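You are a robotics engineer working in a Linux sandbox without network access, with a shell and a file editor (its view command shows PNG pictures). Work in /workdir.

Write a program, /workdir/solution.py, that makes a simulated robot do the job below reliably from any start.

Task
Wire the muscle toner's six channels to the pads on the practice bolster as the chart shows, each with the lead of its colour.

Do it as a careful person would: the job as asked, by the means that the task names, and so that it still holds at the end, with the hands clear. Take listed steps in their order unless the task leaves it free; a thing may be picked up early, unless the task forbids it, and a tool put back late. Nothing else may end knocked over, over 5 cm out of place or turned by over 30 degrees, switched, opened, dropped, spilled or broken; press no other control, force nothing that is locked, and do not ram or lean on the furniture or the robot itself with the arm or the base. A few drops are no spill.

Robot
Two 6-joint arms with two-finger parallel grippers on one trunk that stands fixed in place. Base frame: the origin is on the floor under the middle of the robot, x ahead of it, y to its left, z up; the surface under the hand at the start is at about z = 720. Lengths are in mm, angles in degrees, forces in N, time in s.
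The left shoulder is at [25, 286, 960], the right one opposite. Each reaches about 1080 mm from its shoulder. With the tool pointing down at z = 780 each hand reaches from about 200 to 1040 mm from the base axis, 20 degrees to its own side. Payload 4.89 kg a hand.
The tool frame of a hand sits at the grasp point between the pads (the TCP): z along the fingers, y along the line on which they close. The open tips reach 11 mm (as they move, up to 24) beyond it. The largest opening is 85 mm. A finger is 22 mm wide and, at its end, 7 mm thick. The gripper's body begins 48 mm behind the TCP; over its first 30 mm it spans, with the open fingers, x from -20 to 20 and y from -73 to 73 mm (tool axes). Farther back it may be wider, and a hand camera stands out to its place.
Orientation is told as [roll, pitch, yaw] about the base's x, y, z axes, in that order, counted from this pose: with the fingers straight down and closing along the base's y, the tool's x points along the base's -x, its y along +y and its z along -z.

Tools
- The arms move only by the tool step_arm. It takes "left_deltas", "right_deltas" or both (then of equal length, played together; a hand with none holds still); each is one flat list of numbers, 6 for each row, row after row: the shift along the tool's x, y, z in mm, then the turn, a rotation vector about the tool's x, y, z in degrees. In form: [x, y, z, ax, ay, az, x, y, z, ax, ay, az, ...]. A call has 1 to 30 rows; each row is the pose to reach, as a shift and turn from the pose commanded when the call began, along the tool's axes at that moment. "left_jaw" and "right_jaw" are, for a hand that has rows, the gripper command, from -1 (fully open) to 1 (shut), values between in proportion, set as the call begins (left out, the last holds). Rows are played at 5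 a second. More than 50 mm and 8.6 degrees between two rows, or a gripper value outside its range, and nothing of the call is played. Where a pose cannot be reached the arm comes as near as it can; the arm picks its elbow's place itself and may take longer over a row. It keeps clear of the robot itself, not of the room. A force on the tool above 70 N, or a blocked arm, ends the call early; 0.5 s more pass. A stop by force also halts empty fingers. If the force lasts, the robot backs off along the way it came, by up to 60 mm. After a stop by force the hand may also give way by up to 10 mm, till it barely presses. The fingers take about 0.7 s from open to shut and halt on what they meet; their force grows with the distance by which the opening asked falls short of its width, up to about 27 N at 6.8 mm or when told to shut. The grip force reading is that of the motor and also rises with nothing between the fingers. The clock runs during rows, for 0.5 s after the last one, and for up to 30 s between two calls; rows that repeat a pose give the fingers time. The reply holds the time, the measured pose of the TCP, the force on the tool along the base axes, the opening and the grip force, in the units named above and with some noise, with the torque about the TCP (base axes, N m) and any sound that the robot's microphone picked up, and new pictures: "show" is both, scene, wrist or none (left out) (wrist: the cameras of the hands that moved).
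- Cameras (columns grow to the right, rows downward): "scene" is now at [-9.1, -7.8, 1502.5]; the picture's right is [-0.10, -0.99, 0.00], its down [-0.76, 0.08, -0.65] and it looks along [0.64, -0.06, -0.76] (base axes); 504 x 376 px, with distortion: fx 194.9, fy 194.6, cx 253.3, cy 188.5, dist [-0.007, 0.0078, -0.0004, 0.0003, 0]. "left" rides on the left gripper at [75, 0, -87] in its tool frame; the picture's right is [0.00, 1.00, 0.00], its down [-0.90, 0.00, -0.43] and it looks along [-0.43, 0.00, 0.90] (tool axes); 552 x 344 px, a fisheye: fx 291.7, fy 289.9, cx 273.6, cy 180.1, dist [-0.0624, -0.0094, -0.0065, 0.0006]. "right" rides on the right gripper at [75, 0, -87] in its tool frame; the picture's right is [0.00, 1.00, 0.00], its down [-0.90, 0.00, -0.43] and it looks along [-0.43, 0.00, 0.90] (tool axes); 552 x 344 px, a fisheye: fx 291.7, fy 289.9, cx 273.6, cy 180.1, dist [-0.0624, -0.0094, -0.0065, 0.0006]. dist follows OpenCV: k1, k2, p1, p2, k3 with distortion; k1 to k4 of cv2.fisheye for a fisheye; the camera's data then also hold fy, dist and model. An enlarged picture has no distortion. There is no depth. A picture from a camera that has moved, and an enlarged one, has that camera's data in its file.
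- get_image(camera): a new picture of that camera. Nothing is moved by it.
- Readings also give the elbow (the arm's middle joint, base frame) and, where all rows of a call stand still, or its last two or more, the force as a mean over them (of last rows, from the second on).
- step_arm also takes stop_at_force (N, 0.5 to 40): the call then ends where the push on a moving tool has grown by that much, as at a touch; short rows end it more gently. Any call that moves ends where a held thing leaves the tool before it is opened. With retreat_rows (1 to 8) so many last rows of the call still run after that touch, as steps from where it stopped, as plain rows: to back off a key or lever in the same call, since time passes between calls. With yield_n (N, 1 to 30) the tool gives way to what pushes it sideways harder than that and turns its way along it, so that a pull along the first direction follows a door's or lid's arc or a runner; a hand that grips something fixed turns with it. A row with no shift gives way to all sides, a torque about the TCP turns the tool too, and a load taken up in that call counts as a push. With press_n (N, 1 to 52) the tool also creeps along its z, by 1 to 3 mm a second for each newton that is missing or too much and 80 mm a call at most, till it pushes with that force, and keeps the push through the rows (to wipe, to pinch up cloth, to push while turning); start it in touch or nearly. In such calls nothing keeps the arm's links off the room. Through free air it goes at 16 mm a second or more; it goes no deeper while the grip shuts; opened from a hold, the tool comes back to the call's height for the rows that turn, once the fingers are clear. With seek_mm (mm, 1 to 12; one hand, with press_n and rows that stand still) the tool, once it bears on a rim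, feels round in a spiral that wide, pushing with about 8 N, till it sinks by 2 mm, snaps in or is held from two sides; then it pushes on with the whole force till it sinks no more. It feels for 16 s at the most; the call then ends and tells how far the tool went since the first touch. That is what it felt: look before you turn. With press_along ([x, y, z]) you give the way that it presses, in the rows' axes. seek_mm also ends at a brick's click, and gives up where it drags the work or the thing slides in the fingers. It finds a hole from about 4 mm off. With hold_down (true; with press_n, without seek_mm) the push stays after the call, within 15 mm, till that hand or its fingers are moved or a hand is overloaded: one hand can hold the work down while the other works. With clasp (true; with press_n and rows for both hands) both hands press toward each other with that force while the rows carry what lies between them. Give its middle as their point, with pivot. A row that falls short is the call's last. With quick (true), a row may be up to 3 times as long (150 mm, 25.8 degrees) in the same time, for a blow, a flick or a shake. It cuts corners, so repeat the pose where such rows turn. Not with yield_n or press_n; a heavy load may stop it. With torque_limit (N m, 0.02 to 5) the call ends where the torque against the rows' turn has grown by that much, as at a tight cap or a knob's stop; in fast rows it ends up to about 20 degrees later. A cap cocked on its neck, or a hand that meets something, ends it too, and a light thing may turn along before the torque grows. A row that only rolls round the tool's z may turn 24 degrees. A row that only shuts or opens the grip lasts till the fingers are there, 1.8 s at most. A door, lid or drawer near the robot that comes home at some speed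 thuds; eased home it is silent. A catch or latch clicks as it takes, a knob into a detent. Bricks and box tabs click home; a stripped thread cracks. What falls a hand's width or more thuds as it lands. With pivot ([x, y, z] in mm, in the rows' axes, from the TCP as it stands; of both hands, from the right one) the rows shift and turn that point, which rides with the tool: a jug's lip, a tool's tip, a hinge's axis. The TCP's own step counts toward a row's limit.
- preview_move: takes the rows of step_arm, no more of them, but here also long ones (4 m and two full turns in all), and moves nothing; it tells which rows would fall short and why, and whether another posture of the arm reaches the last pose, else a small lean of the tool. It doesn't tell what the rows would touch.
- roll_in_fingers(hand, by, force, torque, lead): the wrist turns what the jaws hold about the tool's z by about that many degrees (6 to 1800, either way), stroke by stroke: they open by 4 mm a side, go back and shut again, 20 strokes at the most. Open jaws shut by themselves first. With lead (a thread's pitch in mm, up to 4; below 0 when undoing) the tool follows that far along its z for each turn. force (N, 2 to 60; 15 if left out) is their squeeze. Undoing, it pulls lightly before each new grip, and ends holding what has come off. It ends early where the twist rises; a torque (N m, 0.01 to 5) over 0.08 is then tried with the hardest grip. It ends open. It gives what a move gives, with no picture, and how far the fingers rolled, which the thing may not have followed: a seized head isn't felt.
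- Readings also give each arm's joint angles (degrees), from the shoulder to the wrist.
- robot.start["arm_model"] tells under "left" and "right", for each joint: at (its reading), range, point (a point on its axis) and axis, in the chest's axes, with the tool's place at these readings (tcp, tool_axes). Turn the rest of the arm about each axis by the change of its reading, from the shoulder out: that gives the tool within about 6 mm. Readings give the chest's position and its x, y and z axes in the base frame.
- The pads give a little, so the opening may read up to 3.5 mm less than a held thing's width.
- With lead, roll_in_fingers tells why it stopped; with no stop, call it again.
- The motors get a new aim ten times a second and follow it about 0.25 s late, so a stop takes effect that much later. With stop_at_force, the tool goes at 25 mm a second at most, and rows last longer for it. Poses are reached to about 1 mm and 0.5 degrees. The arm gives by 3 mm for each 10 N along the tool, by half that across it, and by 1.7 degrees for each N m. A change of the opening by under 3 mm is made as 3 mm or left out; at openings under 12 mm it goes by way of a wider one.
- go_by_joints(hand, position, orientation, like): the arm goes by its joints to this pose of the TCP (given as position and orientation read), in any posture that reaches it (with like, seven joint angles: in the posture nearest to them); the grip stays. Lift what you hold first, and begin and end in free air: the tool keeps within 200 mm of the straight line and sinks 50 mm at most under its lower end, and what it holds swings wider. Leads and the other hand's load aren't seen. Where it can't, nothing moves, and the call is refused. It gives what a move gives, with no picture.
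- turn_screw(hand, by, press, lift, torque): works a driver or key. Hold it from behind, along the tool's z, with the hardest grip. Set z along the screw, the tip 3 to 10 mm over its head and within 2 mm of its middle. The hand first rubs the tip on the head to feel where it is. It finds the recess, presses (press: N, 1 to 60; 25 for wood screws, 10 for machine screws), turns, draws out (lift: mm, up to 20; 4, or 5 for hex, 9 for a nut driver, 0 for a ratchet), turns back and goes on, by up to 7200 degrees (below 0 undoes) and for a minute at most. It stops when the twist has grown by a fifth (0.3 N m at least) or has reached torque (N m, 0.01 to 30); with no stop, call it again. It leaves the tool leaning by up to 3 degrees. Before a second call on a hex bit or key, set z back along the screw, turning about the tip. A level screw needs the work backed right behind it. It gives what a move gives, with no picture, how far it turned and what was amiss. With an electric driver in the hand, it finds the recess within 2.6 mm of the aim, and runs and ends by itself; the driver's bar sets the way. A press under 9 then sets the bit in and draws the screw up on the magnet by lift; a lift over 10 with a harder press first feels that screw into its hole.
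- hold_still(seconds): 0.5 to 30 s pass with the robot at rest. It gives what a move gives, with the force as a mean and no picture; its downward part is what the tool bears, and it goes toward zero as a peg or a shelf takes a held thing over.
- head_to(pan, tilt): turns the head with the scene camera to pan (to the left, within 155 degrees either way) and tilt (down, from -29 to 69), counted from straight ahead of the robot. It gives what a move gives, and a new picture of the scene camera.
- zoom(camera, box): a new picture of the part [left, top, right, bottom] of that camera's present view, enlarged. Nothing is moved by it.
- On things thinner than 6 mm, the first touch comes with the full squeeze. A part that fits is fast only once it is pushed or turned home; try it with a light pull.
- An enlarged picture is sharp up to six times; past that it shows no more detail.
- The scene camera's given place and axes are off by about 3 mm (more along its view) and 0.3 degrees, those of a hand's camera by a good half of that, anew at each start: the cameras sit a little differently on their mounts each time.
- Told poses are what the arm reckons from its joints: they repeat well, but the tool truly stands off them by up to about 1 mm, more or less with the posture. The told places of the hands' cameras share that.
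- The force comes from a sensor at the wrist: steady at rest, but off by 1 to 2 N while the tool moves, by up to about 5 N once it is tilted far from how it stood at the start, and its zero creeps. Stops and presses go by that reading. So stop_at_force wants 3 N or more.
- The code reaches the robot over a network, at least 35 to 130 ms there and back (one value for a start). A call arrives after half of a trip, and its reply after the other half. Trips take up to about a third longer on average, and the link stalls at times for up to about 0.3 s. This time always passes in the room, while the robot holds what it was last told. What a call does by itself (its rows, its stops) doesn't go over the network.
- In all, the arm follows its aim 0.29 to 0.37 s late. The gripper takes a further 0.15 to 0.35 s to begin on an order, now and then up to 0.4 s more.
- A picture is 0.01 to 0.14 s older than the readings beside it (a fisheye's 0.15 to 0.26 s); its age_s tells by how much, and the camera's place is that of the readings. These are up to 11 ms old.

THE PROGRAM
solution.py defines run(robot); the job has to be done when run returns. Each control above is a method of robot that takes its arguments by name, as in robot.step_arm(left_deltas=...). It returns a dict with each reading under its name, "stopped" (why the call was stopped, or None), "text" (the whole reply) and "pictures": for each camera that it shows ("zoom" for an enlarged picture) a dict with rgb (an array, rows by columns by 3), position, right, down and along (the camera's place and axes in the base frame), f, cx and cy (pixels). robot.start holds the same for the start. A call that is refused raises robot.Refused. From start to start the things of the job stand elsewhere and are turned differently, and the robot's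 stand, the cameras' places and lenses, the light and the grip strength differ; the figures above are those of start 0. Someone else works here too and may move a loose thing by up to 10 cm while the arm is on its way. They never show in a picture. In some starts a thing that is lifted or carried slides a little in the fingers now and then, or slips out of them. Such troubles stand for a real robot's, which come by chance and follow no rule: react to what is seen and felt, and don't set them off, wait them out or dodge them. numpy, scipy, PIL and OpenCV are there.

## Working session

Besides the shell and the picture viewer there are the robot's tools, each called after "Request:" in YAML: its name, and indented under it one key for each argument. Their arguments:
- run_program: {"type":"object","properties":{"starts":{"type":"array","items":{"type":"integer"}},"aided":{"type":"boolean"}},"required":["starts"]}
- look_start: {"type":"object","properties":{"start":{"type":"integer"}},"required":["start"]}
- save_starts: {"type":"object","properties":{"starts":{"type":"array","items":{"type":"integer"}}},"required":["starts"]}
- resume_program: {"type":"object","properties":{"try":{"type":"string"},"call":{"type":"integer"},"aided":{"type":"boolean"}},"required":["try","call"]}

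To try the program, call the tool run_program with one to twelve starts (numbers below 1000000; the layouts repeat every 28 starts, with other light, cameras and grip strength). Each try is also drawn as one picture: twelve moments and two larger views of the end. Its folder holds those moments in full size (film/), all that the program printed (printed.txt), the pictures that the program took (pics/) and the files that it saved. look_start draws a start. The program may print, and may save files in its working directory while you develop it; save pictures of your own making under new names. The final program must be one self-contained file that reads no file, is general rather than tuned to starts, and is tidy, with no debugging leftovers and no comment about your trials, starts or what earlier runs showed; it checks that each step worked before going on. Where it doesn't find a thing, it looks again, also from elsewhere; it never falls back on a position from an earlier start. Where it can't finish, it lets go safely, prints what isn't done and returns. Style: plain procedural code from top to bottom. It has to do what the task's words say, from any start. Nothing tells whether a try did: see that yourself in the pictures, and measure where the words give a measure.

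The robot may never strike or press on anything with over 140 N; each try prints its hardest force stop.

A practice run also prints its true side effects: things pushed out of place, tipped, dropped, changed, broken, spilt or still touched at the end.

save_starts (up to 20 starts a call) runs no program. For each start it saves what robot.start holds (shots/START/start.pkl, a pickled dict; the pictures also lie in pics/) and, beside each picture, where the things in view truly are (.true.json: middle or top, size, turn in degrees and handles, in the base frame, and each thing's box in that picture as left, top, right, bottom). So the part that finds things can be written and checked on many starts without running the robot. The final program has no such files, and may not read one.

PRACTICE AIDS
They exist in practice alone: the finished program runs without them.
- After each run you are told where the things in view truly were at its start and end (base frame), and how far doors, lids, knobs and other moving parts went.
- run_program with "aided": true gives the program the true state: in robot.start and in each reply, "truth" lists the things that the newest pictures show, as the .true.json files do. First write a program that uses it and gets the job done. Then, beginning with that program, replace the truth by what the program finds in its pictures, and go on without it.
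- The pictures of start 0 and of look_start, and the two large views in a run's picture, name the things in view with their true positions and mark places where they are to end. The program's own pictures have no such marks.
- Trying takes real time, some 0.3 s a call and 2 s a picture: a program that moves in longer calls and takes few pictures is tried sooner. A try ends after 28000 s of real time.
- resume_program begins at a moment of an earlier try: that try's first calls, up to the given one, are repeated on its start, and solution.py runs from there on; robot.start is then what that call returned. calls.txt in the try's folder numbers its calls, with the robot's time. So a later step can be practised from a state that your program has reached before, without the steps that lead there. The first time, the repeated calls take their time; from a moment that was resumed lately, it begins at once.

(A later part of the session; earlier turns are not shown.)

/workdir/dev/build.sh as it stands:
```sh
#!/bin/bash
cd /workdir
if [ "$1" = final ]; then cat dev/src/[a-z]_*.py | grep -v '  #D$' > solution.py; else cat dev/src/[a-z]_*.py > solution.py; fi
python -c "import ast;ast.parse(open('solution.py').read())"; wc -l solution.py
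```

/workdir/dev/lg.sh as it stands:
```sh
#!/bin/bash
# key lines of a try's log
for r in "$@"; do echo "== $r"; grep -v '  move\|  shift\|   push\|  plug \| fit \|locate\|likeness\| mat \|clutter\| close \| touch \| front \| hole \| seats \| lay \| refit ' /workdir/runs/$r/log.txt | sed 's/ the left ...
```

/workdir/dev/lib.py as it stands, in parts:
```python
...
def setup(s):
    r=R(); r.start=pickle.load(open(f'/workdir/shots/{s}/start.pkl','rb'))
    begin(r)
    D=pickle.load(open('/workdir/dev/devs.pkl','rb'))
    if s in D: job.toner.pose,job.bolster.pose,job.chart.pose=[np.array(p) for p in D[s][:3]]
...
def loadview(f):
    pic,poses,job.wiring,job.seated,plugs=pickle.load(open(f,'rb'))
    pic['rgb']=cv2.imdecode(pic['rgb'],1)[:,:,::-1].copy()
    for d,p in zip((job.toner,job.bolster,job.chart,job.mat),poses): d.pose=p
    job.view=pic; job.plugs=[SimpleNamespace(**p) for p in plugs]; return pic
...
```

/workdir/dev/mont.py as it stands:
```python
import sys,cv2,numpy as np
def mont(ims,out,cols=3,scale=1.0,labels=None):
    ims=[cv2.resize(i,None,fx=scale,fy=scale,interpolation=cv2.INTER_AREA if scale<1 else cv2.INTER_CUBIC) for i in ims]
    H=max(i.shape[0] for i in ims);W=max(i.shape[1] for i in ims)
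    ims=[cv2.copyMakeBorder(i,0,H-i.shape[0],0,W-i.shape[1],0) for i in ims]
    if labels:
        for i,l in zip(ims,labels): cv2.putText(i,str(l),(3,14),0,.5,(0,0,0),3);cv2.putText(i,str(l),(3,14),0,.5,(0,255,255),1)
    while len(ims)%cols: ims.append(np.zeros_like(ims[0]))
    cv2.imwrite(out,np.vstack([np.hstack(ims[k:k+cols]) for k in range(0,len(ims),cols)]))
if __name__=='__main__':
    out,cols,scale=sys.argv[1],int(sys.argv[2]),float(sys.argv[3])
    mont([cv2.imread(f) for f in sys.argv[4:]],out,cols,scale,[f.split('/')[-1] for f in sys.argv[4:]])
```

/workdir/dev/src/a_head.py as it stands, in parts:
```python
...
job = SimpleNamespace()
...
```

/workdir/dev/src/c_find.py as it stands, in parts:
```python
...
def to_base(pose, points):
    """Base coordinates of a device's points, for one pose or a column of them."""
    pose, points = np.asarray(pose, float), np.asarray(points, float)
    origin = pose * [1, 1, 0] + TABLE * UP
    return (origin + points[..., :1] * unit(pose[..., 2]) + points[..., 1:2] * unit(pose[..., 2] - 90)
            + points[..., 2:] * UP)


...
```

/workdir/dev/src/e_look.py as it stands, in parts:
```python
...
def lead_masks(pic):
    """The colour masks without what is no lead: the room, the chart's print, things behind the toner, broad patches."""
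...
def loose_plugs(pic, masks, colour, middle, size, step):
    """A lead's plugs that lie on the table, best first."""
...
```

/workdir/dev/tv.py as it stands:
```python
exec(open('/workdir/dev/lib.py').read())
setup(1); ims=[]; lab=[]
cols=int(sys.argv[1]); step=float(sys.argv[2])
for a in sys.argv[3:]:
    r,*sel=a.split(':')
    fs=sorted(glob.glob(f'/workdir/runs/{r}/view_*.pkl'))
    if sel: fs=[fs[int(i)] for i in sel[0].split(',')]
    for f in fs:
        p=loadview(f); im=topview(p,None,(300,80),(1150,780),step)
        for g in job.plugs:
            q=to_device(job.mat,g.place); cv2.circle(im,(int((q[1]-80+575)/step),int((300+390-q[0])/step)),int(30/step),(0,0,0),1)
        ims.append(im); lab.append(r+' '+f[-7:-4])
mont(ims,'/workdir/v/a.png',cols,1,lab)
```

View /workdir/v/a.png

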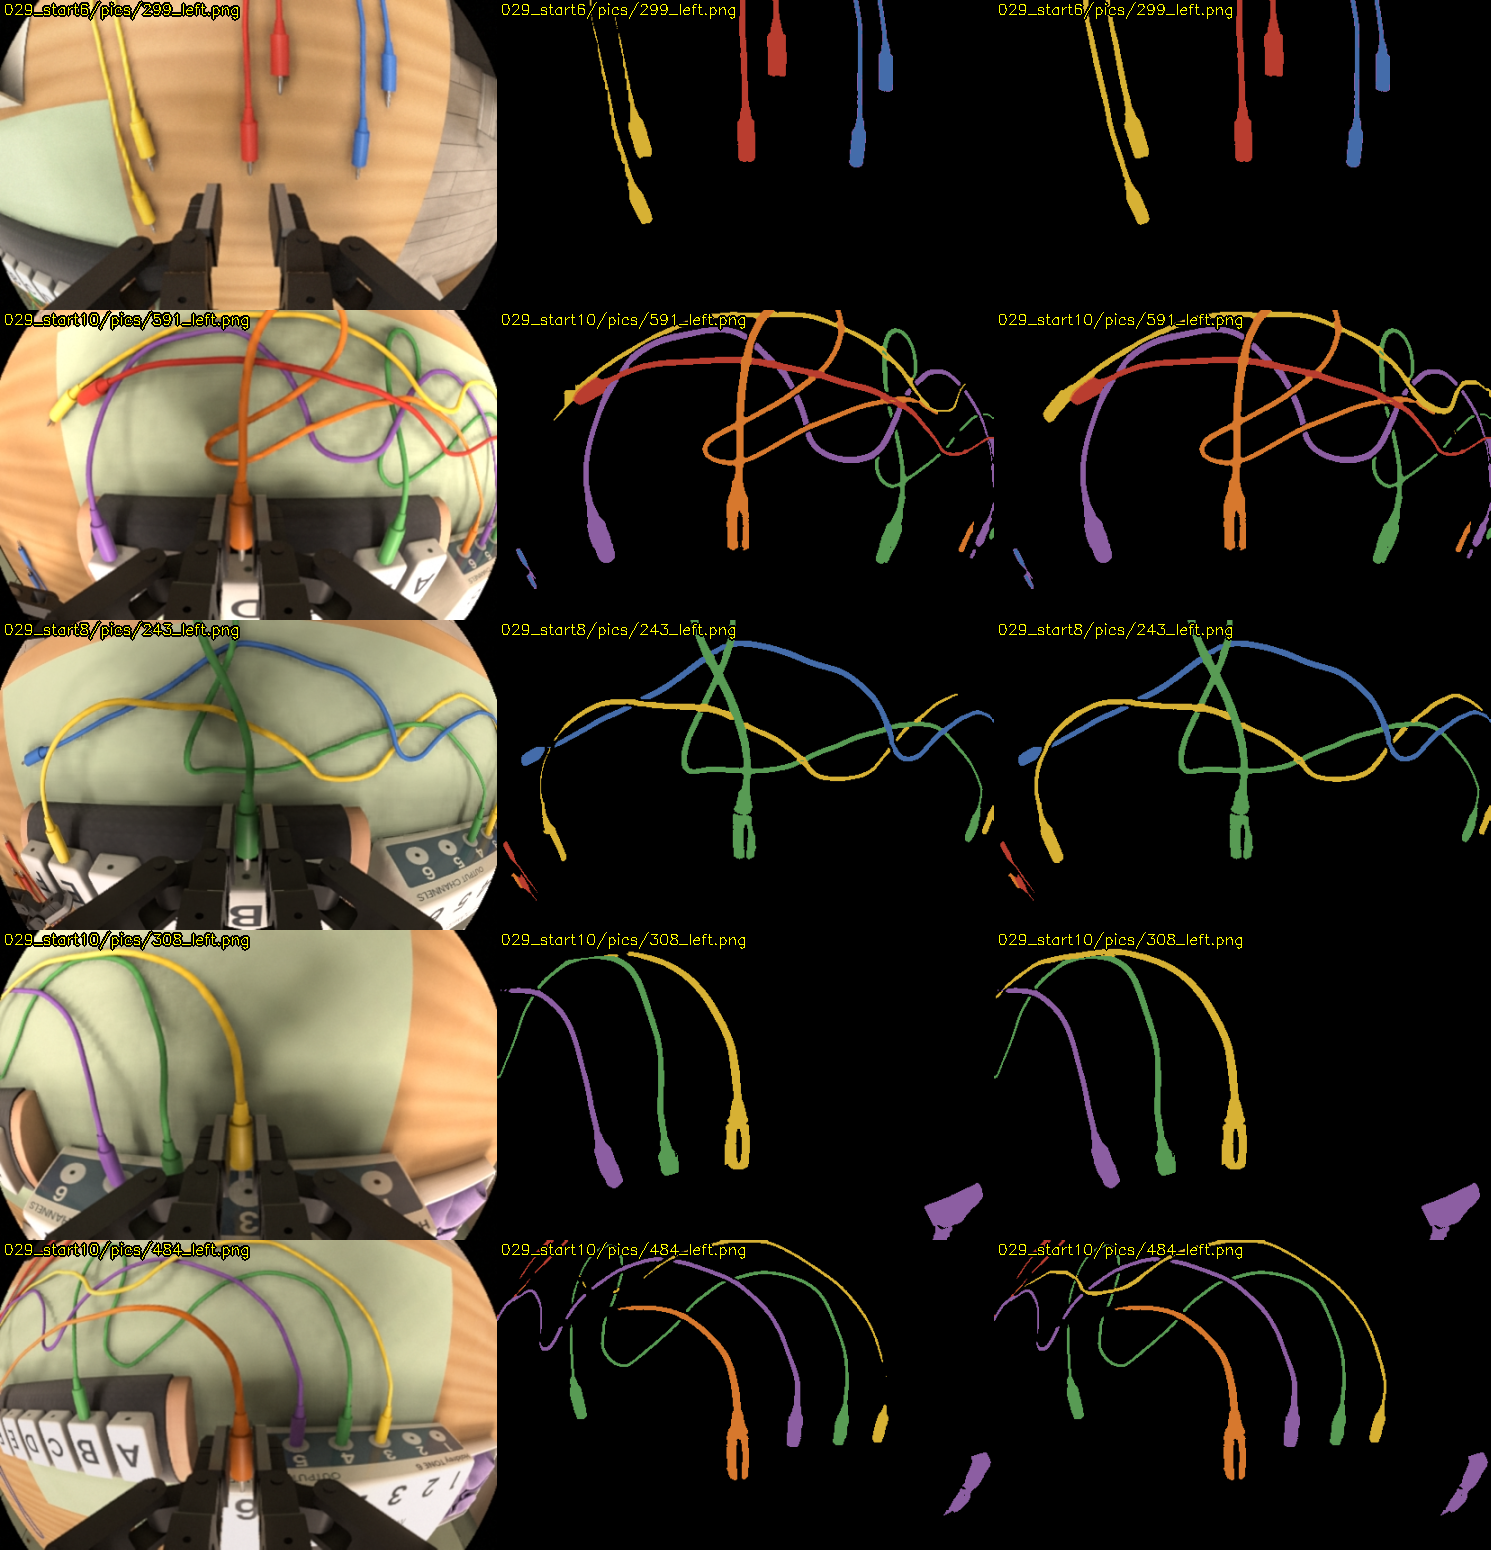

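```bash
cd /workdir; cat > dev/x.py <<'P'
exec(open('/workdir/dev/lib.py').read())
ims=[]
for run in ['034_start2','029_start5','029_start6','029_start10']:
    s=int(run.split('start')[1])
    try: setup(s)
    except Exception: setup(0)
    fs=sorted(glob.glob(f'runs/{run}/view_*.pkl'))
    for f in fs[0:9:2]:
        p=loadview(f); M=lead_masks(p); middle = to_base(job.mat.pose, (300, 60, 0))
        print(run,f[-7:-4],[round(float(q.score),2) for q in job.plugs if q.colour=='yellow'],[round(float(q.score),2) for q in loose_plugs(p,M,'yellow',middle,1300,1.2)])
P
python dev/x.py; dev/build.sh
```

```text
034_start2 012 [0.84, 0.81] [0.85, 0.85]
034_start2 034 [0.82, 0.82] [0.86, 0.84]
034_start2 089 [0.83, 0.81] [0.87, 0.86]
034_start2 157 [0.82, 0.82] [0.86, 0.84]
034_start2 232 [0.62] [0.86]
029_start5 012 [0.85, 0.79] [0.8, 0.79, 0.52]
029_start5 092 [0.84, 0.81] [0.81, 0.81, 0.52]
029_start5 188 [0.85, 0.8] [0.83, 0.81, 0.53]
029_start5 273 [0.85, 0.79] [0.83, 0.79, 0.53]
029_start5 359 [0.84, 0.78] [0.83, 0.78, 0.53]
029_start6 012 [0.77, 0.63] [0.84, 0.84]
029_start6 093 [0.78, 0.63] [0.86, 0.86]
029_start6 175 [0.79, 0.62] [0.85, 0.85]
029_start6 260 [0.74, 0.68] [0.86, 0.85]
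029_start6 371 [0.8, 0.71] [0.86, 0.85]
029_start10 012 [0.88, 0.84] [0.88, 0.83]
029_start10 109 [0.85, 0.83] [0.87, 0.84]
029_start10 189 [0.85, 0.84] [0.88, 0.83]
029_start10 246 [0.86, 0.83] [0.88, 0.85]
029_start10 357 [0.62] [0.87]
1337 solution.py
```

Request:
run_program:
  starts: [11,12,13,14,15,16,17,18]

```text
start 11: the program ran to its end; ended at 1113 s after 564 calls; force stops 0; side effects: none; picture: runs/035_start11/film.png
truly, at the start (base frame, mm): red toner lead middle [815.0, -329.0, 724.0]; red toner plug middle [657.0, -204.0, 726.0], turned 51.0 degrees; red toner plug middle [696.0, -253.0, 726.0], turned 48.0 degrees; blue toner lead middle [665.0, -290.0, 724.0]; blue toner plug middle [515.0, -164.0, 726.0], turned 57.0 degrees; blue toner plug middle [542.0, -210.0, 726.0], turned 54.0 degrees; yellow toner lead middle [860.0, -268.0, 722.0]; yellow toner plug middle [712.0, -130.0, 726.0], turned 50.0 degrees; yellow toner plug middle [744.0, -185.0, 726.0], turned 49.0 degrees; green toner lead middle [665.0, -323.0, 722.0]; green toner plug middle [491.0, -224.0, 726.0], turned 56.0 degrees; green toner plug middle [534.0, -268.0, 726.0], turned 63.0 degrees; purple toner lead middle [764.0, -229.0, 723.0]; purple toner plug middle [622.0, -84.0, 726.0], turned 47.0 degrees; purple toner plug middle [655.0, -144.0, 726.0], turned 47.0 degrees; orange toner lead middle [708.0, -219.0, 723.0]
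truly, at the end (base frame, mm): red toner lead middle [806.0, 367.0, 740.0]; red toner plug middle [719.0, 165.0, 776.0], turned -130.0 degrees; blue toner lead middle [811.0, 347.0, 733.0]; blue toner plug middle [777.0, 236.0, 776.0], turned -130.0 degrees; yellow toner lead middle [740.0, 305.0, 749.0]; yellow toner plug middle [982.0, 364.0, 756.0], turned -135.0 degrees; yellow toner plug middle [659.0, 95.0, 776.0], turned -131.0 degrees; green toner lead middle [770.0, 317.0, 742.0]; green toner plug middle [952.0, 333.0, 756.0], turned -135.0 degrees; green toner plug middle [747.0, 201.0, 776.0], turned -129.0 degrees; purple toner lead middle [700.0, 248.0, 748.0]; purple toner plug middle [922.0, 303.0, 756.0], turned -135.0 degrees; purple toner plug middle [629.0, 60.0, 776.0], turned -130.0 degrees; orange toner lead middle [678.0, 296.0, 716.0]; orange toner plug middle [891.0, 272.0, 756.0], turned 45.0 degrees; orange toner plug middle [688.0, 131.0, 776.0], turned 50.0 degrees
All six channels are wired as the chart shows.

start 12: the program ran to its end; ended at 1168 s after 583 calls; force stops 1, the hardest at 70 N; side effects: none; picture: runs/035_start12/film.png
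truly, at the start (base frame, mm): red toner lead middle [779.0, -328.0, 722.0]; red toner plug middle [640.0, -184.0, 726.0], turned 46.0 degrees; red toner plug middle [668.0, -240.0, 726.0], turned 51.0 degrees; blue toner lead middle [673.0, -284.0, 723.0]; blue toner plug middle [528.0, -148.0, 726.0], turned 48.0 degrees; blue toner plug middle [557.0, -200.0, 726.0], turned 46.0 degrees; yellow toner lead middle [902.0, -233.0, 722.0]; yellow toner plug middle [721.0, -143.0, 726.0], turned 66.0 degrees; yellow toner plug middle [768.0, -186.0, 726.0], turned 66.0 degrees; green toner lead middle [607.0, -230.0, 726.0]; green toner plug middle [510.0, -70.0, 726.0], turned 65.0 degrees; green toner plug middle [556.0, -115.0, 726.0], turned 66.0 degrees; purple toner lead middle [791.0, -242.0, 722.0]; purple toner plug middle [644.0, -104.0, 726.0], turned 49.0 degrees; purple toner plug middle [676.0, -159.0, 726.0], turned 49.0 degrees; orange toner lead middle [734.0, -316.0, 726.0]
truly, at the end (base frame, mm): red toner lead middle [827.0, 352.0, 740.0]; red toner plug middle [747.0, 134.0, 776.0], turned -135.0 degrees; blue toner lead middle [843.0, 357.0, 738.0]; blue toner plug middle [813.0, 199.0, 776.0], turned -134.0 degrees; yellow toner lead middle [757.0, 303.0, 741.0]; yellow toner plug middle [683.0, 69.0, 776.0], turned -135.0 degrees; green toner lead middle [830.0, 319.0, 734.0]; green toner plug middle [949.0, 342.0, 756.0], turned -140.0 degrees; green toner plug middle [780.0, 167.0, 776.0], turned -135.0 degrees; purple toner lead middle [717.0, 244.0, 734.0]; purple toner plug middle [916.0, 315.0, 756.0], turned -140.0 degrees; purple toner plug middle [650.0, 36.0, 776.0], turned -135.0 degrees; orange toner lead middle [690.0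, 300.0, 734.0]; orange toner plug middle [883.0, 287.0, 756.0], turned -140.0 degrees; orange toner plug middle [715.0, 101.0, 776.0], turned -135.0 degrees
All six channels are wired as the chart shows.

start 13: the program ran to its end; ended at 1492 s after 728 calls; force stops 2, the hardest at 70 N; side effects: none; picture: runs/035_start13/film.png
truly, at the start (base frame, mm): red toner lead middle [725.0, -346.0, 722.0]; red toner plug middle [586.0, -200.0, 726.0], turned 46.0 degrees; red toner plug middle [615.0, -257.0, 726.0], turned 46.0 degrees; blue toner lead middle [645.0, -384.0, 723.0]; blue toner plug middle [519.0, -232.0, 726.0], turned 41.0 degrees; blue toner plug middle [538.0, -284.0, 726.0], turned 43.0 degrees; yellow toner lead middle [828.0, -309.0, 722.0]; yellow toner plug middle [676.0, -177.0, 726.0], turned 52.0 degrees; yellow toner plug middle [710.0, -231.0, 726.0], turned 52.0 degrees; green toner lead middle [565.0, -355.0, 722.0]; green toner plug middle [460.0, -184.0, 726.0], turned 34.0 degrees; green toner plug middle [476.0, -245.0, 726.0], turned 34.0 degrees; purple toner lead middle [747.0, -304.0, 722.0]; purple toner plug middle [612.0, -155.0, 726.0], turned 45.0 degrees; purple toner plug middle [639.0, -212.0, 726.0], turned 45.0 degrees; orange toner lead middle [679.0, -374.0, 723.0]
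truly, at the end (base frame, mm): red toner lead middle [773.0, 262.0, 775.0]; red toner plug middle [1008.0, 377.0, 756.0], turned -135.0 degrees; red toner plug middle [683.0, 134.0, 776.0], turned 42.0 degrees; blue toner lead middle [749.0, 260.0, 752.0]; blue toner plug middle [978.0, 346.0, 756.0], turned -135.0 degrees; blue toner plug middle [752.0, 194.0, 776.0], turned 43.0 degrees; yellow toner lead middle [713.0, 267.0, 737.0]; yellow toner plug middle [947.0, 316.0, 756.0], turned -135.0 degrees; yellow toner plug middle [614.0, 72.0, 776.0], turned -137.0 degrees; green toner lead middle [733.0, 254.0, 732.0]; green toner plug middle [917.0, 285.0, 756.0], turned -135.0 degrees; green toner plug middle [717.0, 165.0, 775.0], turned -138.0 degrees; purple toner lead middle [685.0, 206.0, 750.0]; purple toner plug middle [887.0, 254.0, 756.0], turned -135.0 degrees; purple toner plug middle [580.0, 41.0, 776.0], turned -139.0 degrees; orange toner lead middle [659.0, 279.0, 720.0]
Trying again: the red plug did not snap into the bolster.
Trying again: the left hand was held up on its way.
All six channels are wired as the chart shows.

start 14: the program did not end by itself; ended at 140 s after 70 calls; force stops 0; side effects: toner green lead b is still touched; picture: runs/035_start14/film.png
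truly, at the start (base frame, mm): red toner lead middle [726.0, -269.0, 722.0]; red toner plug middle [598.0, -114.0, 726.0], turned 42.0 degrees; red toner plug middle [623.0, -172.0, 726.0], turned 42.0 degrees; blue toner lead middle [703.0, -356.0, 722.0]; blue toner plug middle [562.0, -215.0, 726.0], turned 48.0 degrees; blue toner plug middle [590.0, -268.0, 726.0], turned 49.0 degrees; yellow toner lead middle [815.0, -200.0, 722.0]; yellow toner plug middle [659.0, -73.0, 726.0], turned 54.0 degrees; yellow toner plug middle [695.0, -125.0, 726.0], turned 54.0 degrees; green toner lead middle [574.0, -248.0, 724.0]; green toner plug middle [494.0, -80.0, 726.0], turned 64.0 degrees; green toner plug middle [538.0, -126.0, 726.0], turned 63.0 degrees; purple toner lead middle [767.0, -241.0, 722.0]; purple toner plug middle [631.0, -92.0, 726.0], turned 45.0 degrees; purple toner plug middle [659.0, -149.0, 726.0], turned 45.0 degrees; orange toner lead middle [735.0, -316.0, 725.0]
truly, at the end (base frame, mm): red toner lead middle [726.0, -269.0, 722.0]; red toner plug middle [598.0, -114.0, 726.0], turned 42.0 degrees; red toner plug middle [623.0, -172.0, 726.0], turned 42.0 degrees; blue toner lead middle [703.0, -356.0, 722.0]; blue toner plug middle [562.0, -215.0, 726.0], turned 48.0 degrees; blue toner plug middle [590.0, -268.0, 726.0], turned 49.0 degrees; yellow toner lead middle [814.0, -201.0, 722.0]; yellow toner plug middle [659.0, -73.0, 726.0], turned 54.0 degrees; yellow toner plug middle [695.0, -125.0, 726.0], turned 54.0 degrees; green toner lead middle [744.0, 274.0, 732.0]; green toner plug middle [544.0, 71.0, 757.0], turned -178.0 degrees; purple toner lead middle [767.0, -241.0, 722.0]; purple toner plug middle [631.0, -92.0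, 726.0], turned 45.0 degrees; purple toner plug middle [659.0, -149.0, 726.0], turned 45.0 degrees; orange toner lead middle [735.0, -316.0, 725.0]; orange toner plug middle [600.0, -167.0, 726.0], turned -139.0 degrees

start 15: the program ran to its end; ended at 1198 s after 642 calls; force stops 0; side effects: none; picture: runs/035_start15/film.png
truly, at the start (base frame, mm): red toner lead middle [806.0, -370.0, 725.0]; red toner plug middle [640.0, -259.0, 726.0], turned 62.0 degrees; red toner plug middle [681.0, -302.0, 726.0], turned 60.0 degrees; blue toner lead middle [614.0, -339.0, 723.0]; blue toner plug middle [501.0, -170.0, 726.0], turned 38.0 degrees; blue toner plug middle [524.0, -234.0, 727.0], turned 33.0 degrees; yellow toner lead middle [797.0, -272.0, 722.0]; yellow toner plug middle [653.0, -131.0, 726.0], turned 49.0 degrees; yellow toner plug middle [684.0, -187.0, 726.0], turned 49.0 degrees; green toner lead middle [649.0, -333.0, 724.0]; green toner plug middle [465.0, -253.0, 726.0], turned 73.0 degrees; green toner plug middle [513.0, -296.0, 727.0], turned 70.0 degrees; purple toner lead middle [752.0, -303.0, 724.0]; purple toner plug middle [611.0, -154.0, 726.0], turned 45.0 degrees; purple toner plug middle [644.0, -216.0, 726.0], turned 44.0 degrees; orange toner lead middle [664.0, -314.0, 726.0]
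truly, at the end (base frame, mm): red toner lead middle [776.0, 299.0, 743.0]; red toner plug middle [706.0, 114.0, 776.0], turned 44.0 degrees; blue toner lead middle [770.0, 326.0, 737.0]; blue toner plug middle [771.0, 179.0, 776.0], turned -134.0 degrees; blue toner plug middle [988.0, 336.0, 756.0], turned -134.0 degrees; yellow toner lead middle [730.0, 238.0, 734.0]; yellow toner plug middle [958.0, 305.0, 756.0], turned -134.0 degrees; yellow toner plug middle [640.0, 49.0, 776.0], turned -136.0 degrees; green toner lead middle [717.0, 316.0, 733.0]; green toner plug middle [928.0, 274.0, 756.0], turned -134.0 degrees; green toner plug middle [738.0, 147.0, 776.0], turned 42.0 degrees; purple toner lead middle [655.0, 219.0, 738.0]; purple toner plug middle [899.0, 242.0, 756.0], turned -134.0 degrees; purple toner plug middle [607.0, 17.0, 776.0], turned -135.0 degrees; orange toner lead middle [699.0, 160.0, 742.0]; orange toner plug middle [869.0, 211.0, 756.0], turned -133.0 degrees
Trying again: the red lead did not come between the fingers.
All six channels are wired as the chart shows.

start 16: the program did not end by itself; ended at 137 s after 63 calls; force stops 0; side effects: toner red lead a is still touched; picture: runs/035_start16/film.png
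truly, at the start (base frame, mm): red toner lead middle [700.0, 17.0, 722.0]; red toner plug middle [503.0, 58.0, 726.0], turned 81.0 degrees; red toner plug middle [559.0, 28.0, 726.0], turned 81.0 degrees; blue toner lead middle [648.0, -248.0, 723.0]; blue toner plug middle [519.0, -92.0, 726.0], turned 44.0 degrees; blue toner plug middle [549.0, -150.0, 726.0], turned 45.0 degrees; yellow toner lead middle [799.0, -153.0, 723.0]; yellow toner plug middle [664.0, -2.0, 726.0], turned 44.0 degrees; yellow toner plug middle [691.0, -62.0, 726.0], turned 41.0 degrees; green toner lead middle [622.0, -260.0, 723.0]; green toner plug middle [466.0, -139.0, 726.0], turned 57.0 degrees; green toner plug middle [495.0, -186.0, 726.0], turned 54.0 degrees; purple toner lead middle [811.0, -207.0, 723.0]; purple toner plug middle [652.0, -76.0, 726.0], turned 53.0 degrees; purple toner plug middle [697.0, -136.0, 726.0], turned 38.0 degrees; orange toner lead middle [732.0, -240.0, 722.0]
truly, at the end (base frame, mm): red toner lead middle [729.0, 357.0, 732.0]; red toner plug middle [952.0, 483.0, 790.0], turned -128.0 degrees; red toner plug middle [502.0, 154.0, 726.0], turned 135.0 degrees; blue toner lead middle [648.0, -248.0, 723.0]; blue toner plug middle [519.0, -92.0, 726.0], turned 44.0 degrees; blue toner plug middle [549.0, -150.0, 726.0], turned 45.0 degrees; yellow toner lead middle [799.0, -153.0, 723.0]; yellow toner plug middle [664.0, -2.0, 726.0], turned 44.0 degrees; green toner lead middle [622.0, -260.0, 723.0]; green toner plug middle [466.0, -139.0, 726.0], turned 57.0 degrees; green toner plug middle [495.0, -186.0, 726.0], turned 54.0 degrees; purple toner plug middle [652.0, -76.0, 726.0], turned 53.0 degrees; orange toner plug middle [601.0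, -88.0, 726.0], turned 44.0 degrees; muscle toner middle [1003.0, 349.0, 767.0], turned -128.0 degrees; practice bolster middle [716.0, 202.0, 754.0], turned -137.0 degrees; lead chart middle [1066.0, 80.0, 853.0], turned -126.0 degrees

start 17: the program ran to its end; ended at 2130 s after 1147 calls; force stops 0; side effects: toner red lead a on the floor; toner red lead b on the floor; picture: runs/035_start17/film.png
truly, at the start (base frame, mm): red toner lead middle [752.0, -369.0, 722.0]; red toner plug middle [617.0, -220.0, 726.0], turned 45.0 degrees; red toner plug middle [645.0, -277.0, 726.0], turned 45.0 degrees; blue toner lead middle [724.0, -469.0, 722.0]; blue toner plug middle [587.0, -321.0, 726.0], turned 46.0 degrees; blue toner plug middle [615.0, -379.0, 726.0], turned 45.0 degrees; yellow toner lead middle [817.0, -321.0, 723.0]; yellow toner plug middle [682.0, -168.0, 726.0], turned 46.0 degrees; yellow toner plug middle [712.0, -229.0, 726.0], turned 51.0 degrees; green toner lead middle [546.0, -378.0, 719.0]; green toner plug middle [513.0, -180.0, 726.0], turned 11.0 degrees; green toner plug middle [504.0, -243.0, 726.0], turned 11.0 degrees; purple toner lead middle [783.0, -333.0, 723.0]; purple toner plug middle [646.0, -190.0, 726.0], turned 47.0 degrees; purple toner plug middle [670.0, -242.0, 726.0], turned 48.0 degrees; orange toner lead middle [723.0, -399.0, 722.0]
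truly, at the end (base frame, mm): red toner lead middle [769.0, 412.0, 5.0]; blue toner lead middle [845.0, 277.0, 760.0]; blue toner plug middle [784.0, 180.0, 776.0], turned 42.0 degrees; yellow toner lead middle [879.0, 316.0, 743.0]; green toner lead middle [770.0, 244.0, 736.0]; green toner plug middle [750.0, 150.0, 776.0], turned -138.0 degrees; purple toner lead middle [687.0, 222.0, 717.0]; purple toner plug middle [612.0, 28.0, 776.0], turned 41.0 degrees; orange toner lead middle [740.0, 124.0, 780.0]; orange toner plug middle [881.0, 216.0, 756.0], turned -140.0 degrees; orange toner plug middle [681.0, 88.0, 776.0], turned -138.0 degrees
Trying again: the red plug did not snap into the toner.
Trying again: the purple lead did not come between the fingers.
Trying again: the purple lead did not come between the fingers.
Trying again: the purple lead did not come between the fingers.
Trying again: the left hand was held up on its way.
Trying again: the left hand was held up on its way.
Trying again: the yellow lead did not come between the fingers.
Trying again: the yellow plug is not where it was.
Trying again: the yellow plug is not where it was.
Trying again: the red plug did not snap into the toner.
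Trying again: the left hand was held up on its way.
Trying again: the left hand was held up on its way.
Trying again: the left hand was held up on its way.
Trying again: the yellow cord is not where it was.
Trying again: the yellow lead did not come between the fingers.
Trying again: the red lead is not seen where it can be taken.
Trying again: the red lead is not seen where it can be taken.
Trying again: the red lead is not seen where it can be taken.
Trying again: the red lead is not seen where it can be taken.
Trying again: the red lead is not seen where it can be taken.
Trying again: the red lead is not seen where it can be taken.
Trying again: the red lead is not seen where it can be taken.
Not done: the red lead is not in the toner; the red lead is not in the bolster; the yellow lead is not in the bolster.

start 18: the program ran to its end; ended at 1080 s after 560 calls; force stops 0; side effects: none; picture: runs/035_start18/film.png
truly, at the start (base frame, mm): red toner lead middle [717.0, -263.0, 722.0]; red toner plug middle [581.0, -114.0, 726.0], turned 45.0 degrees; red toner plug middle [609.0, -171.0, 726.0], turned 45.0 degrees; blue toner lead middle [655.0, -323.0, 723.0]; blue toner plug middle [519.0, -172.0, 726.0], turned 47.0 degrees; blue toner plug middle [550.0, -232.0, 727.0], turned 44.0 degrees; yellow toner lead middle [785.0, -198.0, 723.0]; yellow toner plug middle [645.0, -52.0, 726.0], turned 44.0 degrees; yellow toner plug middle [675.0, -112.0, 726.0], turned 49.0 degrees; green toner lead middle [624.0, -299.0, 724.0]; green toner plug middle [463.0, -180.0, 726.0], turned 53.0 degrees; green toner plug middle [498.0, -232.0, 726.0], turned 54.0 degrees; purple toner lead middle [763.0, -210.0, 725.0]; purple toner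 plug middle [599.0, -94.0, 726.0], turned -128.0 degrees; purple toner plug middle [635.0, -153.0, 728.0], turned -111.0 degrees; orange toner lead middle [687.0, -293.0, 722.0]
truly, at the end (base frame, mm): red toner lead middle [779.0, 391.0, 734.0]; red toner plug middle [712.0, 178.0, 776.0], turned -135.0 degrees; blue toner lead middle [753.0, 383.0, 758.0]; blue toner plug middle [777.0, 243.0, 776.0], turned 45.0 degrees; yellow toner lead middle [717.0, 351.0, 737.0]; yellow toner plug middle [647.0, 113.0, 776.0], turned -135.0 degrees; green toner lead middle [711.0, 341.0, 752.0]; green toner plug middle [902.0, 390.0, 756.0], turned -139.0 degrees; green toner plug middle [744.0, 210.0, 776.0], turned -136.0 degrees; purple toner lead middle [645.0, 311.0, 729.0]; purple toner plug middle [869.0, 363.0, 756.0], turned 41.0 degrees; purple toner plug middle [614.0, 81.0, 776.0], turned 45.0 degrees; orange toner lead middle [684.0, 250.0, 768.0]; orange toner plug middle [837.0, 334.0, 756.0], turned -139.0 degrees; orange toner plug middle [679.0, 146.0, 776.0], turned -136.0 degrees
All six channels are wired as the chart shows.
```

```bash
cd /workdir; for r in 035_start14 035_start16 029_start0 029_start2; do echo "== $r"; ls -la --time-style=full-iso runs/$r | head -20; tail -3 runs/$r/calls.txt | cut -c1-250; tail -3 runs/$r/log.txt | cut -c1-200; tail -5 runs/$r/printed.txt; done; free -m; nproc
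```

```text
== 035_start14
total 5240
drwxr-xr-x  4 agent agent    4096 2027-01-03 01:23:44.354273029 +0000 .
drwxr-xr-x 71 agent agent    4096 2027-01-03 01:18:37.938260105 +0000 ..
-rw-r--r--  1 agent agent    1282 1970-01-01 00:00:00.000000000 +0000 calls.txt
drwxr-xr-x  2 agent agent    4096 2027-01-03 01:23:44.314273028 +0000 film
-rw-r--r--  1 agent agent 1654535 1970-01-01 00:00:00.000000000 +0000 film.png
-rw-r--r--  1 agent agent    9672 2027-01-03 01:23:21.470272064 +0000 log.txt
drwxr-xr-x  2 agent agent    4096 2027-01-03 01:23:13.853480787 +0000 pics
-rw-r--r--  1 agent agent       0 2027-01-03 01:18:38.182260116 +0000 printed.txt
-rw-r--r--  1 agent agent   66484 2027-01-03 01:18:37.852304535 +0000 solution.py
-rw-r--r--  1 agent agent   54889 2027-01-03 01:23:21.469781384 +0000 state.pkl
-rw-r--r--  1 agent agent 1770624 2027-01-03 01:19:47.634263045 +0000 view_012.pkl
-rw-r--r--  1 agent agent 1769592 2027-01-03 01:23:04.266271339 +0000 view_060.pkl
68 135.9 s step_arm
69 137.8 s step_arm
70 139.7 s step_arm
136#68   shift left [0.0, 0.0, 1.5] at [544.5, 79.0, 745.4] F [-0.3, 0.3, 0.2] w 15.7 
138#69   shift left [0.0, 0.0, 0.0] at [544.5, 79.0, 745.4] F [-0.2, 0.7, 0.2] w 11.9 
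138#69 PICK left green along -5.0 raised 0.4 width 11.9 offset [-5.0, -0.0, 19.0]
== 035_start16
total 7176
drwxr-xr-x  4 agent agent    4096 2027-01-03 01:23:20.378272018 +0000 .
drwxr-xr-x 71 agent agent    4096 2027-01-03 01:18:37.938260105 +0000 ..
-rw-r--r--  1 agent agent    1122 1970-01-01 00:00:00.000000000 +0000 calls.txt
drwxr-xr-x  2 agent agent    4096 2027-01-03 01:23:20.070272005 +0000 film
-rw-r--r--  1 agent agent 1714543 1970-01-01 00:00:00.000000000 +0000 film.png
-rw-r--r--  1 agent agent    7059 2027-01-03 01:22:38.918270270 +0000 log.txt
drwxr-xr-x  2 agent agent    4096 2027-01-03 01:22:38.860784548 +0000 pics
-rw-r--r--  1 agent agent       0 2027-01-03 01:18:38.266260119 +0000 printed.txt
-rw-r--r--  1 agent agent   66484 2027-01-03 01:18:37.961971864 +0000 solution.py
-rw-r--r--  1 agent agent   46163 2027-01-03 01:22:38.886270268 +0000 state.pkl
-rw-r--r--  1 agent agent 1823680 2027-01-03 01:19:49.214263112 +0000 view_012.pkl
-rw-r--r--  1 agent agent 1826654 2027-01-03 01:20:22.302264507 +0000 view_026.pkl
-rw-r--r--  1 agent agent 1825262 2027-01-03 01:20:54.298265857 +0000 view_040.pkl
61 131.8 s get_image
62 131.9 s zoom
63 137.4 s step_arm
132#60   move left [942.0, 484.0, 808.0] off [-0.4, 1.1, -0.1] [15.0, -0.0, -38.0] F [0.3, 0.4, -1.1] w 12.5 j7 -49.3 
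132#62 front 1.6 -2.1 score 0.57
132#62 GRIP pin 8.1 tilt 0.0 offset [-6.6, -2.1, 19.0]
== 029_start0
total 4932
drwxr-xr-x  4 agent agent    4096 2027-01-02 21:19:45.553655589 +0000 .
drwxr-xr-x 71 agent agent    4096 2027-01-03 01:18:37.938260105 +0000 ..
-rw-r--r--  1 agent agent     951 1970-01-01 00:00:00.000000000 +0000 calls.txt
drwxr-xr-x  2 agent agent    4096 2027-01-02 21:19:45.541758025 +0000 film
-rw-r--r--  1 agent agent 1620080 1970-01-01 00:00:00.000000000 +0000 film.png
-rw-r--r--  1 agent agent    7782 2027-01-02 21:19:11.177654139 +0000 log.txt
drwxr-xr-x  2 agent agent    4096 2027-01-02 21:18:59.172332629 +0000 pics
-rw-r--r--  1 agent agent       0 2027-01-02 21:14:29.714536388 +0000 printed.txt
-rw-r--r--  1 agent agent   56080 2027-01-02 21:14:29.400975274 +0000 solution.py
-rw-r--r--  1 agent agent   39473 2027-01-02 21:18:59.177653633 +0000 state.pkl
-rw-r--r--  1 agent agent 1649752 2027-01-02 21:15:38.293645160 +0000 view_012.pkl
-rw-r--r--  1 agent agent 1646279 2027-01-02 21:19:10.333654104 +0000 view_052.pkl
51 116.6 s zoom
52 116.7 s zoom
53 127.6 s step_arm
116#52   plug purple [125.0, 243.0] 140.0 score 0.89 clutter 0.0 pieces 2.0 take [1.0, 1.0] cost 1.28
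116#52   plug orange [160.0, 289.0] 132.0 score 0.85 clutter 0.0 pieces 1.0 take [1.0, 1.0] cost 0.71
116#52   plug orange [218.0, 311.0] 132.0 score 0.82 clutter 0.0 pieces 1.0 take [1.0, 1.0] cost 1.46
== 029_start2
total 8216
drwxr-xr-x  4 agent agent    4096 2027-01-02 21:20:05.541656432 +0000 .
drwxr-xr-x 71 agent agent    4096 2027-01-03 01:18:37.938260105 +0000 ..
-rw-r--r--  1 agent agent    1425 1970-01-01 00:00:00.000000000 +0000 calls.txt
drwxr-xr-x  2 agent agent    4096 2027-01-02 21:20:05.521656432 +0000 film
-rw-r--r--  1 agent agent 1693480 1970-01-01 00:00:00.000000000 +0000 film.png
-rw-r--r--  1 agent agent   12179 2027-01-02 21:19:46.655135432 +0000 log.txt
drwxr-xr-x  2 agent agent    4096 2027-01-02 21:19:43.721557674 +0000 pics
-rw-r--r--  1 agent agent       0 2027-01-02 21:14:29.819549783 +0000 printed.txt
-rw-r--r--  1 agent agent   56080 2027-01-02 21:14:29.541597715 +0000 solution.py
-rw-r--r--  1 agent agent   59655 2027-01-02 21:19:46.655135432 +0000 state.pkl
-rw-r--r--  1 agent agent 1638600 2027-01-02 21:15:26.389644658 +0000 view_012.pkl
-rw-r--r--  1 agent agent 1636725 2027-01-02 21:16:00.381646092 +0000 view_023.pkl
-rw-r--r--  1 agent agent 1641782 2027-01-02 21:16:26.585647197 +0000 view_034.pkl
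-rw-r--r--  1 agent agent 1635745 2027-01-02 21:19:31.809655010 +0000 view_073.pkl
77 151.4 s step_arm
78 152.7 s step_arm
79 154.7 s step_arm
150#76 clutter [0.0, 0.0, 0.0, 0.0, 0.0]
151#77   move left [508.0, 105.0, 764.0] off [0.5, -0.1, -0.3] [0.0, -0.0, -124.0] F [0.5, -0.6, 0.3] w 23.7 j7 -103.2 
153#78   move left [508.0, 105.0, 750.0] off [-0.5, -0.5, 0.2] [-0.0, 0.0, -124.0] F [0.5, -0.3, 0.5] w 23.7 j7 -102.9 
               total        used        free      shared  buff/cache   available
Mem:            3984         244        3819          13          88        3739
Swap:              0           0           0
2
```

```bash
cd /workdir; dev/lg.sh 035_start17 | cut -c1-150 | head -120
```

```text
== 035_start17
21 PICK left green along -5.0 raised 0.4 width 12.0
33 GRIP pin 8.1 tilt 0.0
44 START green toner depth 7.89 u -0.09 z 1.0 snap 0.0
49 HOME toner 21.5 0.0 w 12.0 1,-1,1/7.9 10,2,2/7.9 19,4,2/7.9 27,6,1/9.4 29,1,2/10.9 36,0,3/12.9
58 HOME toner 21.5 1.0 w 6.4 -0,-5,0/7.8 6,-1,1/7.8 14,0,1/8.3 15,-0,1/10.1
80 PICK left green along -5.0 raised 0.4 width 12.0
88 GRIP pin 8.7 tilt 0.0
99 START green bolster depth 7.2 u -0.06 z 0.33 snap 0.0
104 HOME bolster -69.0 1.0 w 12.0 2,-0,0/7.2 11,1,2/7.2 15,1,3/7.5 21,2,4/8.3 25,1,2/8.6 19,0,-0/13.0
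126 PICK left red along -5.0 raised 0.4 width 12.4
138 GRIP pin 8.1 tilt 0.0
149 START red toner depth 7.4 u 0.25 z 1.08 snap 0.0
154 HOME toner -107.5 0.0 w 12.4 1,-2,-1/7.4 9,2,-0/7.4 14,3,1/7.5 23,6,3/7.9 25,1,-1/12.9 25,3,-1/17.7
161 HOME toner -107.5 0.0 w 2.8 -1,-6,1/7.4
164 TROUBLE red the red plug did not snap into the toner
193 PICK left purple along -5.0 raised 0.4 width 12.4
206 GRIP pin 8.3 tilt 0.0
217 START purple toner depth 7.2 u -0.28 z 0.79 snap 0.0
223 HOME toner 64.5 1.0 w 12.0 0,-1,-2/7.2 10,2,2/7.2 14,0,2/7.4 19,2,2/8.1 25,2,2/8.7 29,4,1/11.0 38,5,2/11.8
246 PICK left purple along 1.0 raised 11.8 width 0.0
246 TROUBLE purple the purple lead did not come between the fingers
266 PICK left purple along 1.0 raised 11.1 width 0.0
266 TROUBLE purple the purple lead did not come between the fingers
286 PICK left purple along 1.0 raised 11.0 width 0.0
286 TROUBLE purple the purple lead did not come between the fingers
306 PICK left purple along 0.0 raised 0.3 width 2.4
307 DRAWOUT purple end 100.8 tether 474.15 hold [-52.5, 201.2, 6.0] spot [-45.3, -241.7, 0.0]
328 PICK left purple along -5.0 raised 0.2 width 12.4
336 GRIP pin 2.9 tilt 16.29
347 START purple bolster depth 5.61 u -1.05 z 1.62 snap 0.0
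352 HOME bolster 115.0 0.0 w 12.4 2,0,0/5.6 9,-1,2/5.6 16,1,1/5.6 25,1,3/5.7 31,-1,4/5.7 38,-0,4/6.0
361 HOME bolster 115.0 1.0 w 7.6 -1,0,-0/6.9 7,-1,2/6.9 14,-0,2/7.1 20,-0,1/7.4 17,-0,-0/10.8
383 PICK left orange along -5.0 raised 0.3 width 12.4
396 GRIP pin 8.1 tilt 0.0
406 START orange toner depth 7.93 u -0.48 z 0.4 snap 0.0
409 HOME toner 107.5 1.0 w 12.4 -0,-2,-3/7.9 10,1,2/8.0 13,2,1/8.1 15,1,0/10.7
430 PICK left orange along -5.0 raised 0.4 width 12.4
438 GRIP pin 7.3 tilt 0.0
448 START orange bolster depth 7.12 u 0.04 z 0.4 snap 0.0
453 HOME bolster 23.0 1.0 w 12.4 2,0,0/7.1 8,-1,1/7.2 16,1,3/7.2 23,2,3/7.3 21,-0,1/10.5 18,-0,0/14.1
475 PICK left yellow along -5.0 raised 0.3 width 12.0
487 GRIP pin 8.1 tilt 0.0
497 START yellow toner depth 11.76 u 0.02 z 0.47 snap 1.0
497 HOME toner -21.5 1.0 w 12.0 1,-0,1/11.8
517 PICK left yellow along -11.0 raised 4.2 width 12.0
520 TROUBLE yellow the left hand was held up on its way
548 PICK left yellow along -5.0 raised 3.62 width 12.0
551 TROUBLE yellow the left hand was held up on its way
577 PICK left yellow along -5.0 raised 3.7 width 12.4
600 PICK left yellow along 0.0 raised 3.1 width 12.8
601 DRAWOUT yellow end 35.0 tether 457.49 hold [-56.8, -265.0, 6.0] spot [-58.5, -315.3, 0.0]
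622 PICK left yellow along -5.0 raised 8.9 width 3.2
622 TROUBLE yellow the yellow lead did not come between the fingers
640 TROUBLE yellow the yellow plug is not where it was
660 PICK right blue along -5.0 raised -0.4 width 12.0
678 TROUBLE yellow the yellow plug is not where it was
697 PICK left red along -5.0 raised 0.3 width 12.0
709 GRIP pin 8.1 tilt 0.0
721 START red toner depth 7.73 u -0.12 z 0.86 snap 0.0
727 HOME toner -107.5 0.0 w 12.0 1,-3,-0/7.7 7,2,1/7.7 15,5,2/8.0 19,4,3/8.6 25,5,-0/12.6 20,1,-0/15.6 28,4,4/17.6
734 HOME toner -107.5 0.0 w 2.4 2,-3,1/8.1
737 TROUBLE red the red plug did not snap into the toner
766 PICK left blue along -5.0 raised 0.1 width 12.4
779 GRIP pin 8.3 tilt 0.0
790 START blue toner depth 12.16 u -0.31 z 0.21 snap 1.0
790 HOME toner -64.5 1.0 w 12.4 2,-1,-1/12.2
810 PICK left blue along 1.0 raised 3.7 width 12.0
813 TROUBLE blue the left hand was held up on its way
837 PICK left blue along -2.0 raised 4.1 width 13.2
860 PICK left blue along 0.0 raised 4.2 width 2.4
861 DRAWOUT blue end 90.51 tether 374.24 hold [-60.3, -197.0, 6.0] spot [-61.7, -286.0, 0.0]
882 PICK left blue along -11.0 raised 4.4 width 12.4
905 PICK left blue along -2.0 raised 3.6 width 12.8
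908 TROUBLE blue the left hand was held up on its way
931 PICK left blue along 1.0 raised 4.0 width 12.4
954 PICK left blue along 0.0 raised 3.7 width 2.0
956 TROUBLE blue the left hand was held up on its way
980 PICK left blue along -5.0 raised 0.5 width 12.0
989 GRIP pin 8.7 tilt 0.0
999 START blue bolster depth 5.51 u 0.07 z 1.35 snap 0.0
1003 HOME bolster -115.0 1.0 w 12.0 1,-0,1/5.5 10,1,3/5.6 15,1,3/6.3 18,1,2/6.9 16,1,2/10.3
1019 TROUBLE yellow the yellow cord is not where it was
1038 PICK left yellow along -11.0 raised 10.3 width 2.0
1038 TROUBLE yellow the yellow lead did not come between the fingers
1051 SEARCH red
1053 SEARCH red
1055 SEARCH red
1055 TROUBLE red the red lead is not seen where it can be taken
1065 SEARCH red
1067 SEARCH red
1069 SEARCH red
1069 TROUBLE red the red lead is not seen where it can be taken
1079 SEARCH red
1081 SEARCH red
1083 SEARCH red
1083 TROUBLE red the red lead is not seen where it can be taken
1093 SEARCH red
1095 SEARCH red
1097 SEARCH red
1097 TROUBLE red the red lead is not seen where it can be taken
1107 SEARCH red
1109 SEARCH red
1111 SEARCH red
1111 TROUBLE red the red lead is not seen where it can be taken
1121 SEARCH red
1123 SEARCH red
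1125 SEARCH red
1125 TROUBLE red the red lead is not seen where it can be taken
1135 SEARCH red
1137 SEARCH red
1139 SEARCH red
1139 TROUBLE red the red lead is not seen where it can be taken
```

```bash
cd /workdir; ls runs/035_start17/view* | sed 's/.*view_//; s/.pkl//' | tr '\n' ' '; python dev/tv.py 3 2.2 035_start17:3,4,5,6,9,10,13,14,15,16,18,21
```

```text
012 071 1016 1029 1049 1063 1077 1091 1105 1119 1133 1147 117 184 237 257 277 297 319 374 421 466 508 535 568 591 613 633 650 675 688 757 801 828 851 873 896 922 945 970 
```

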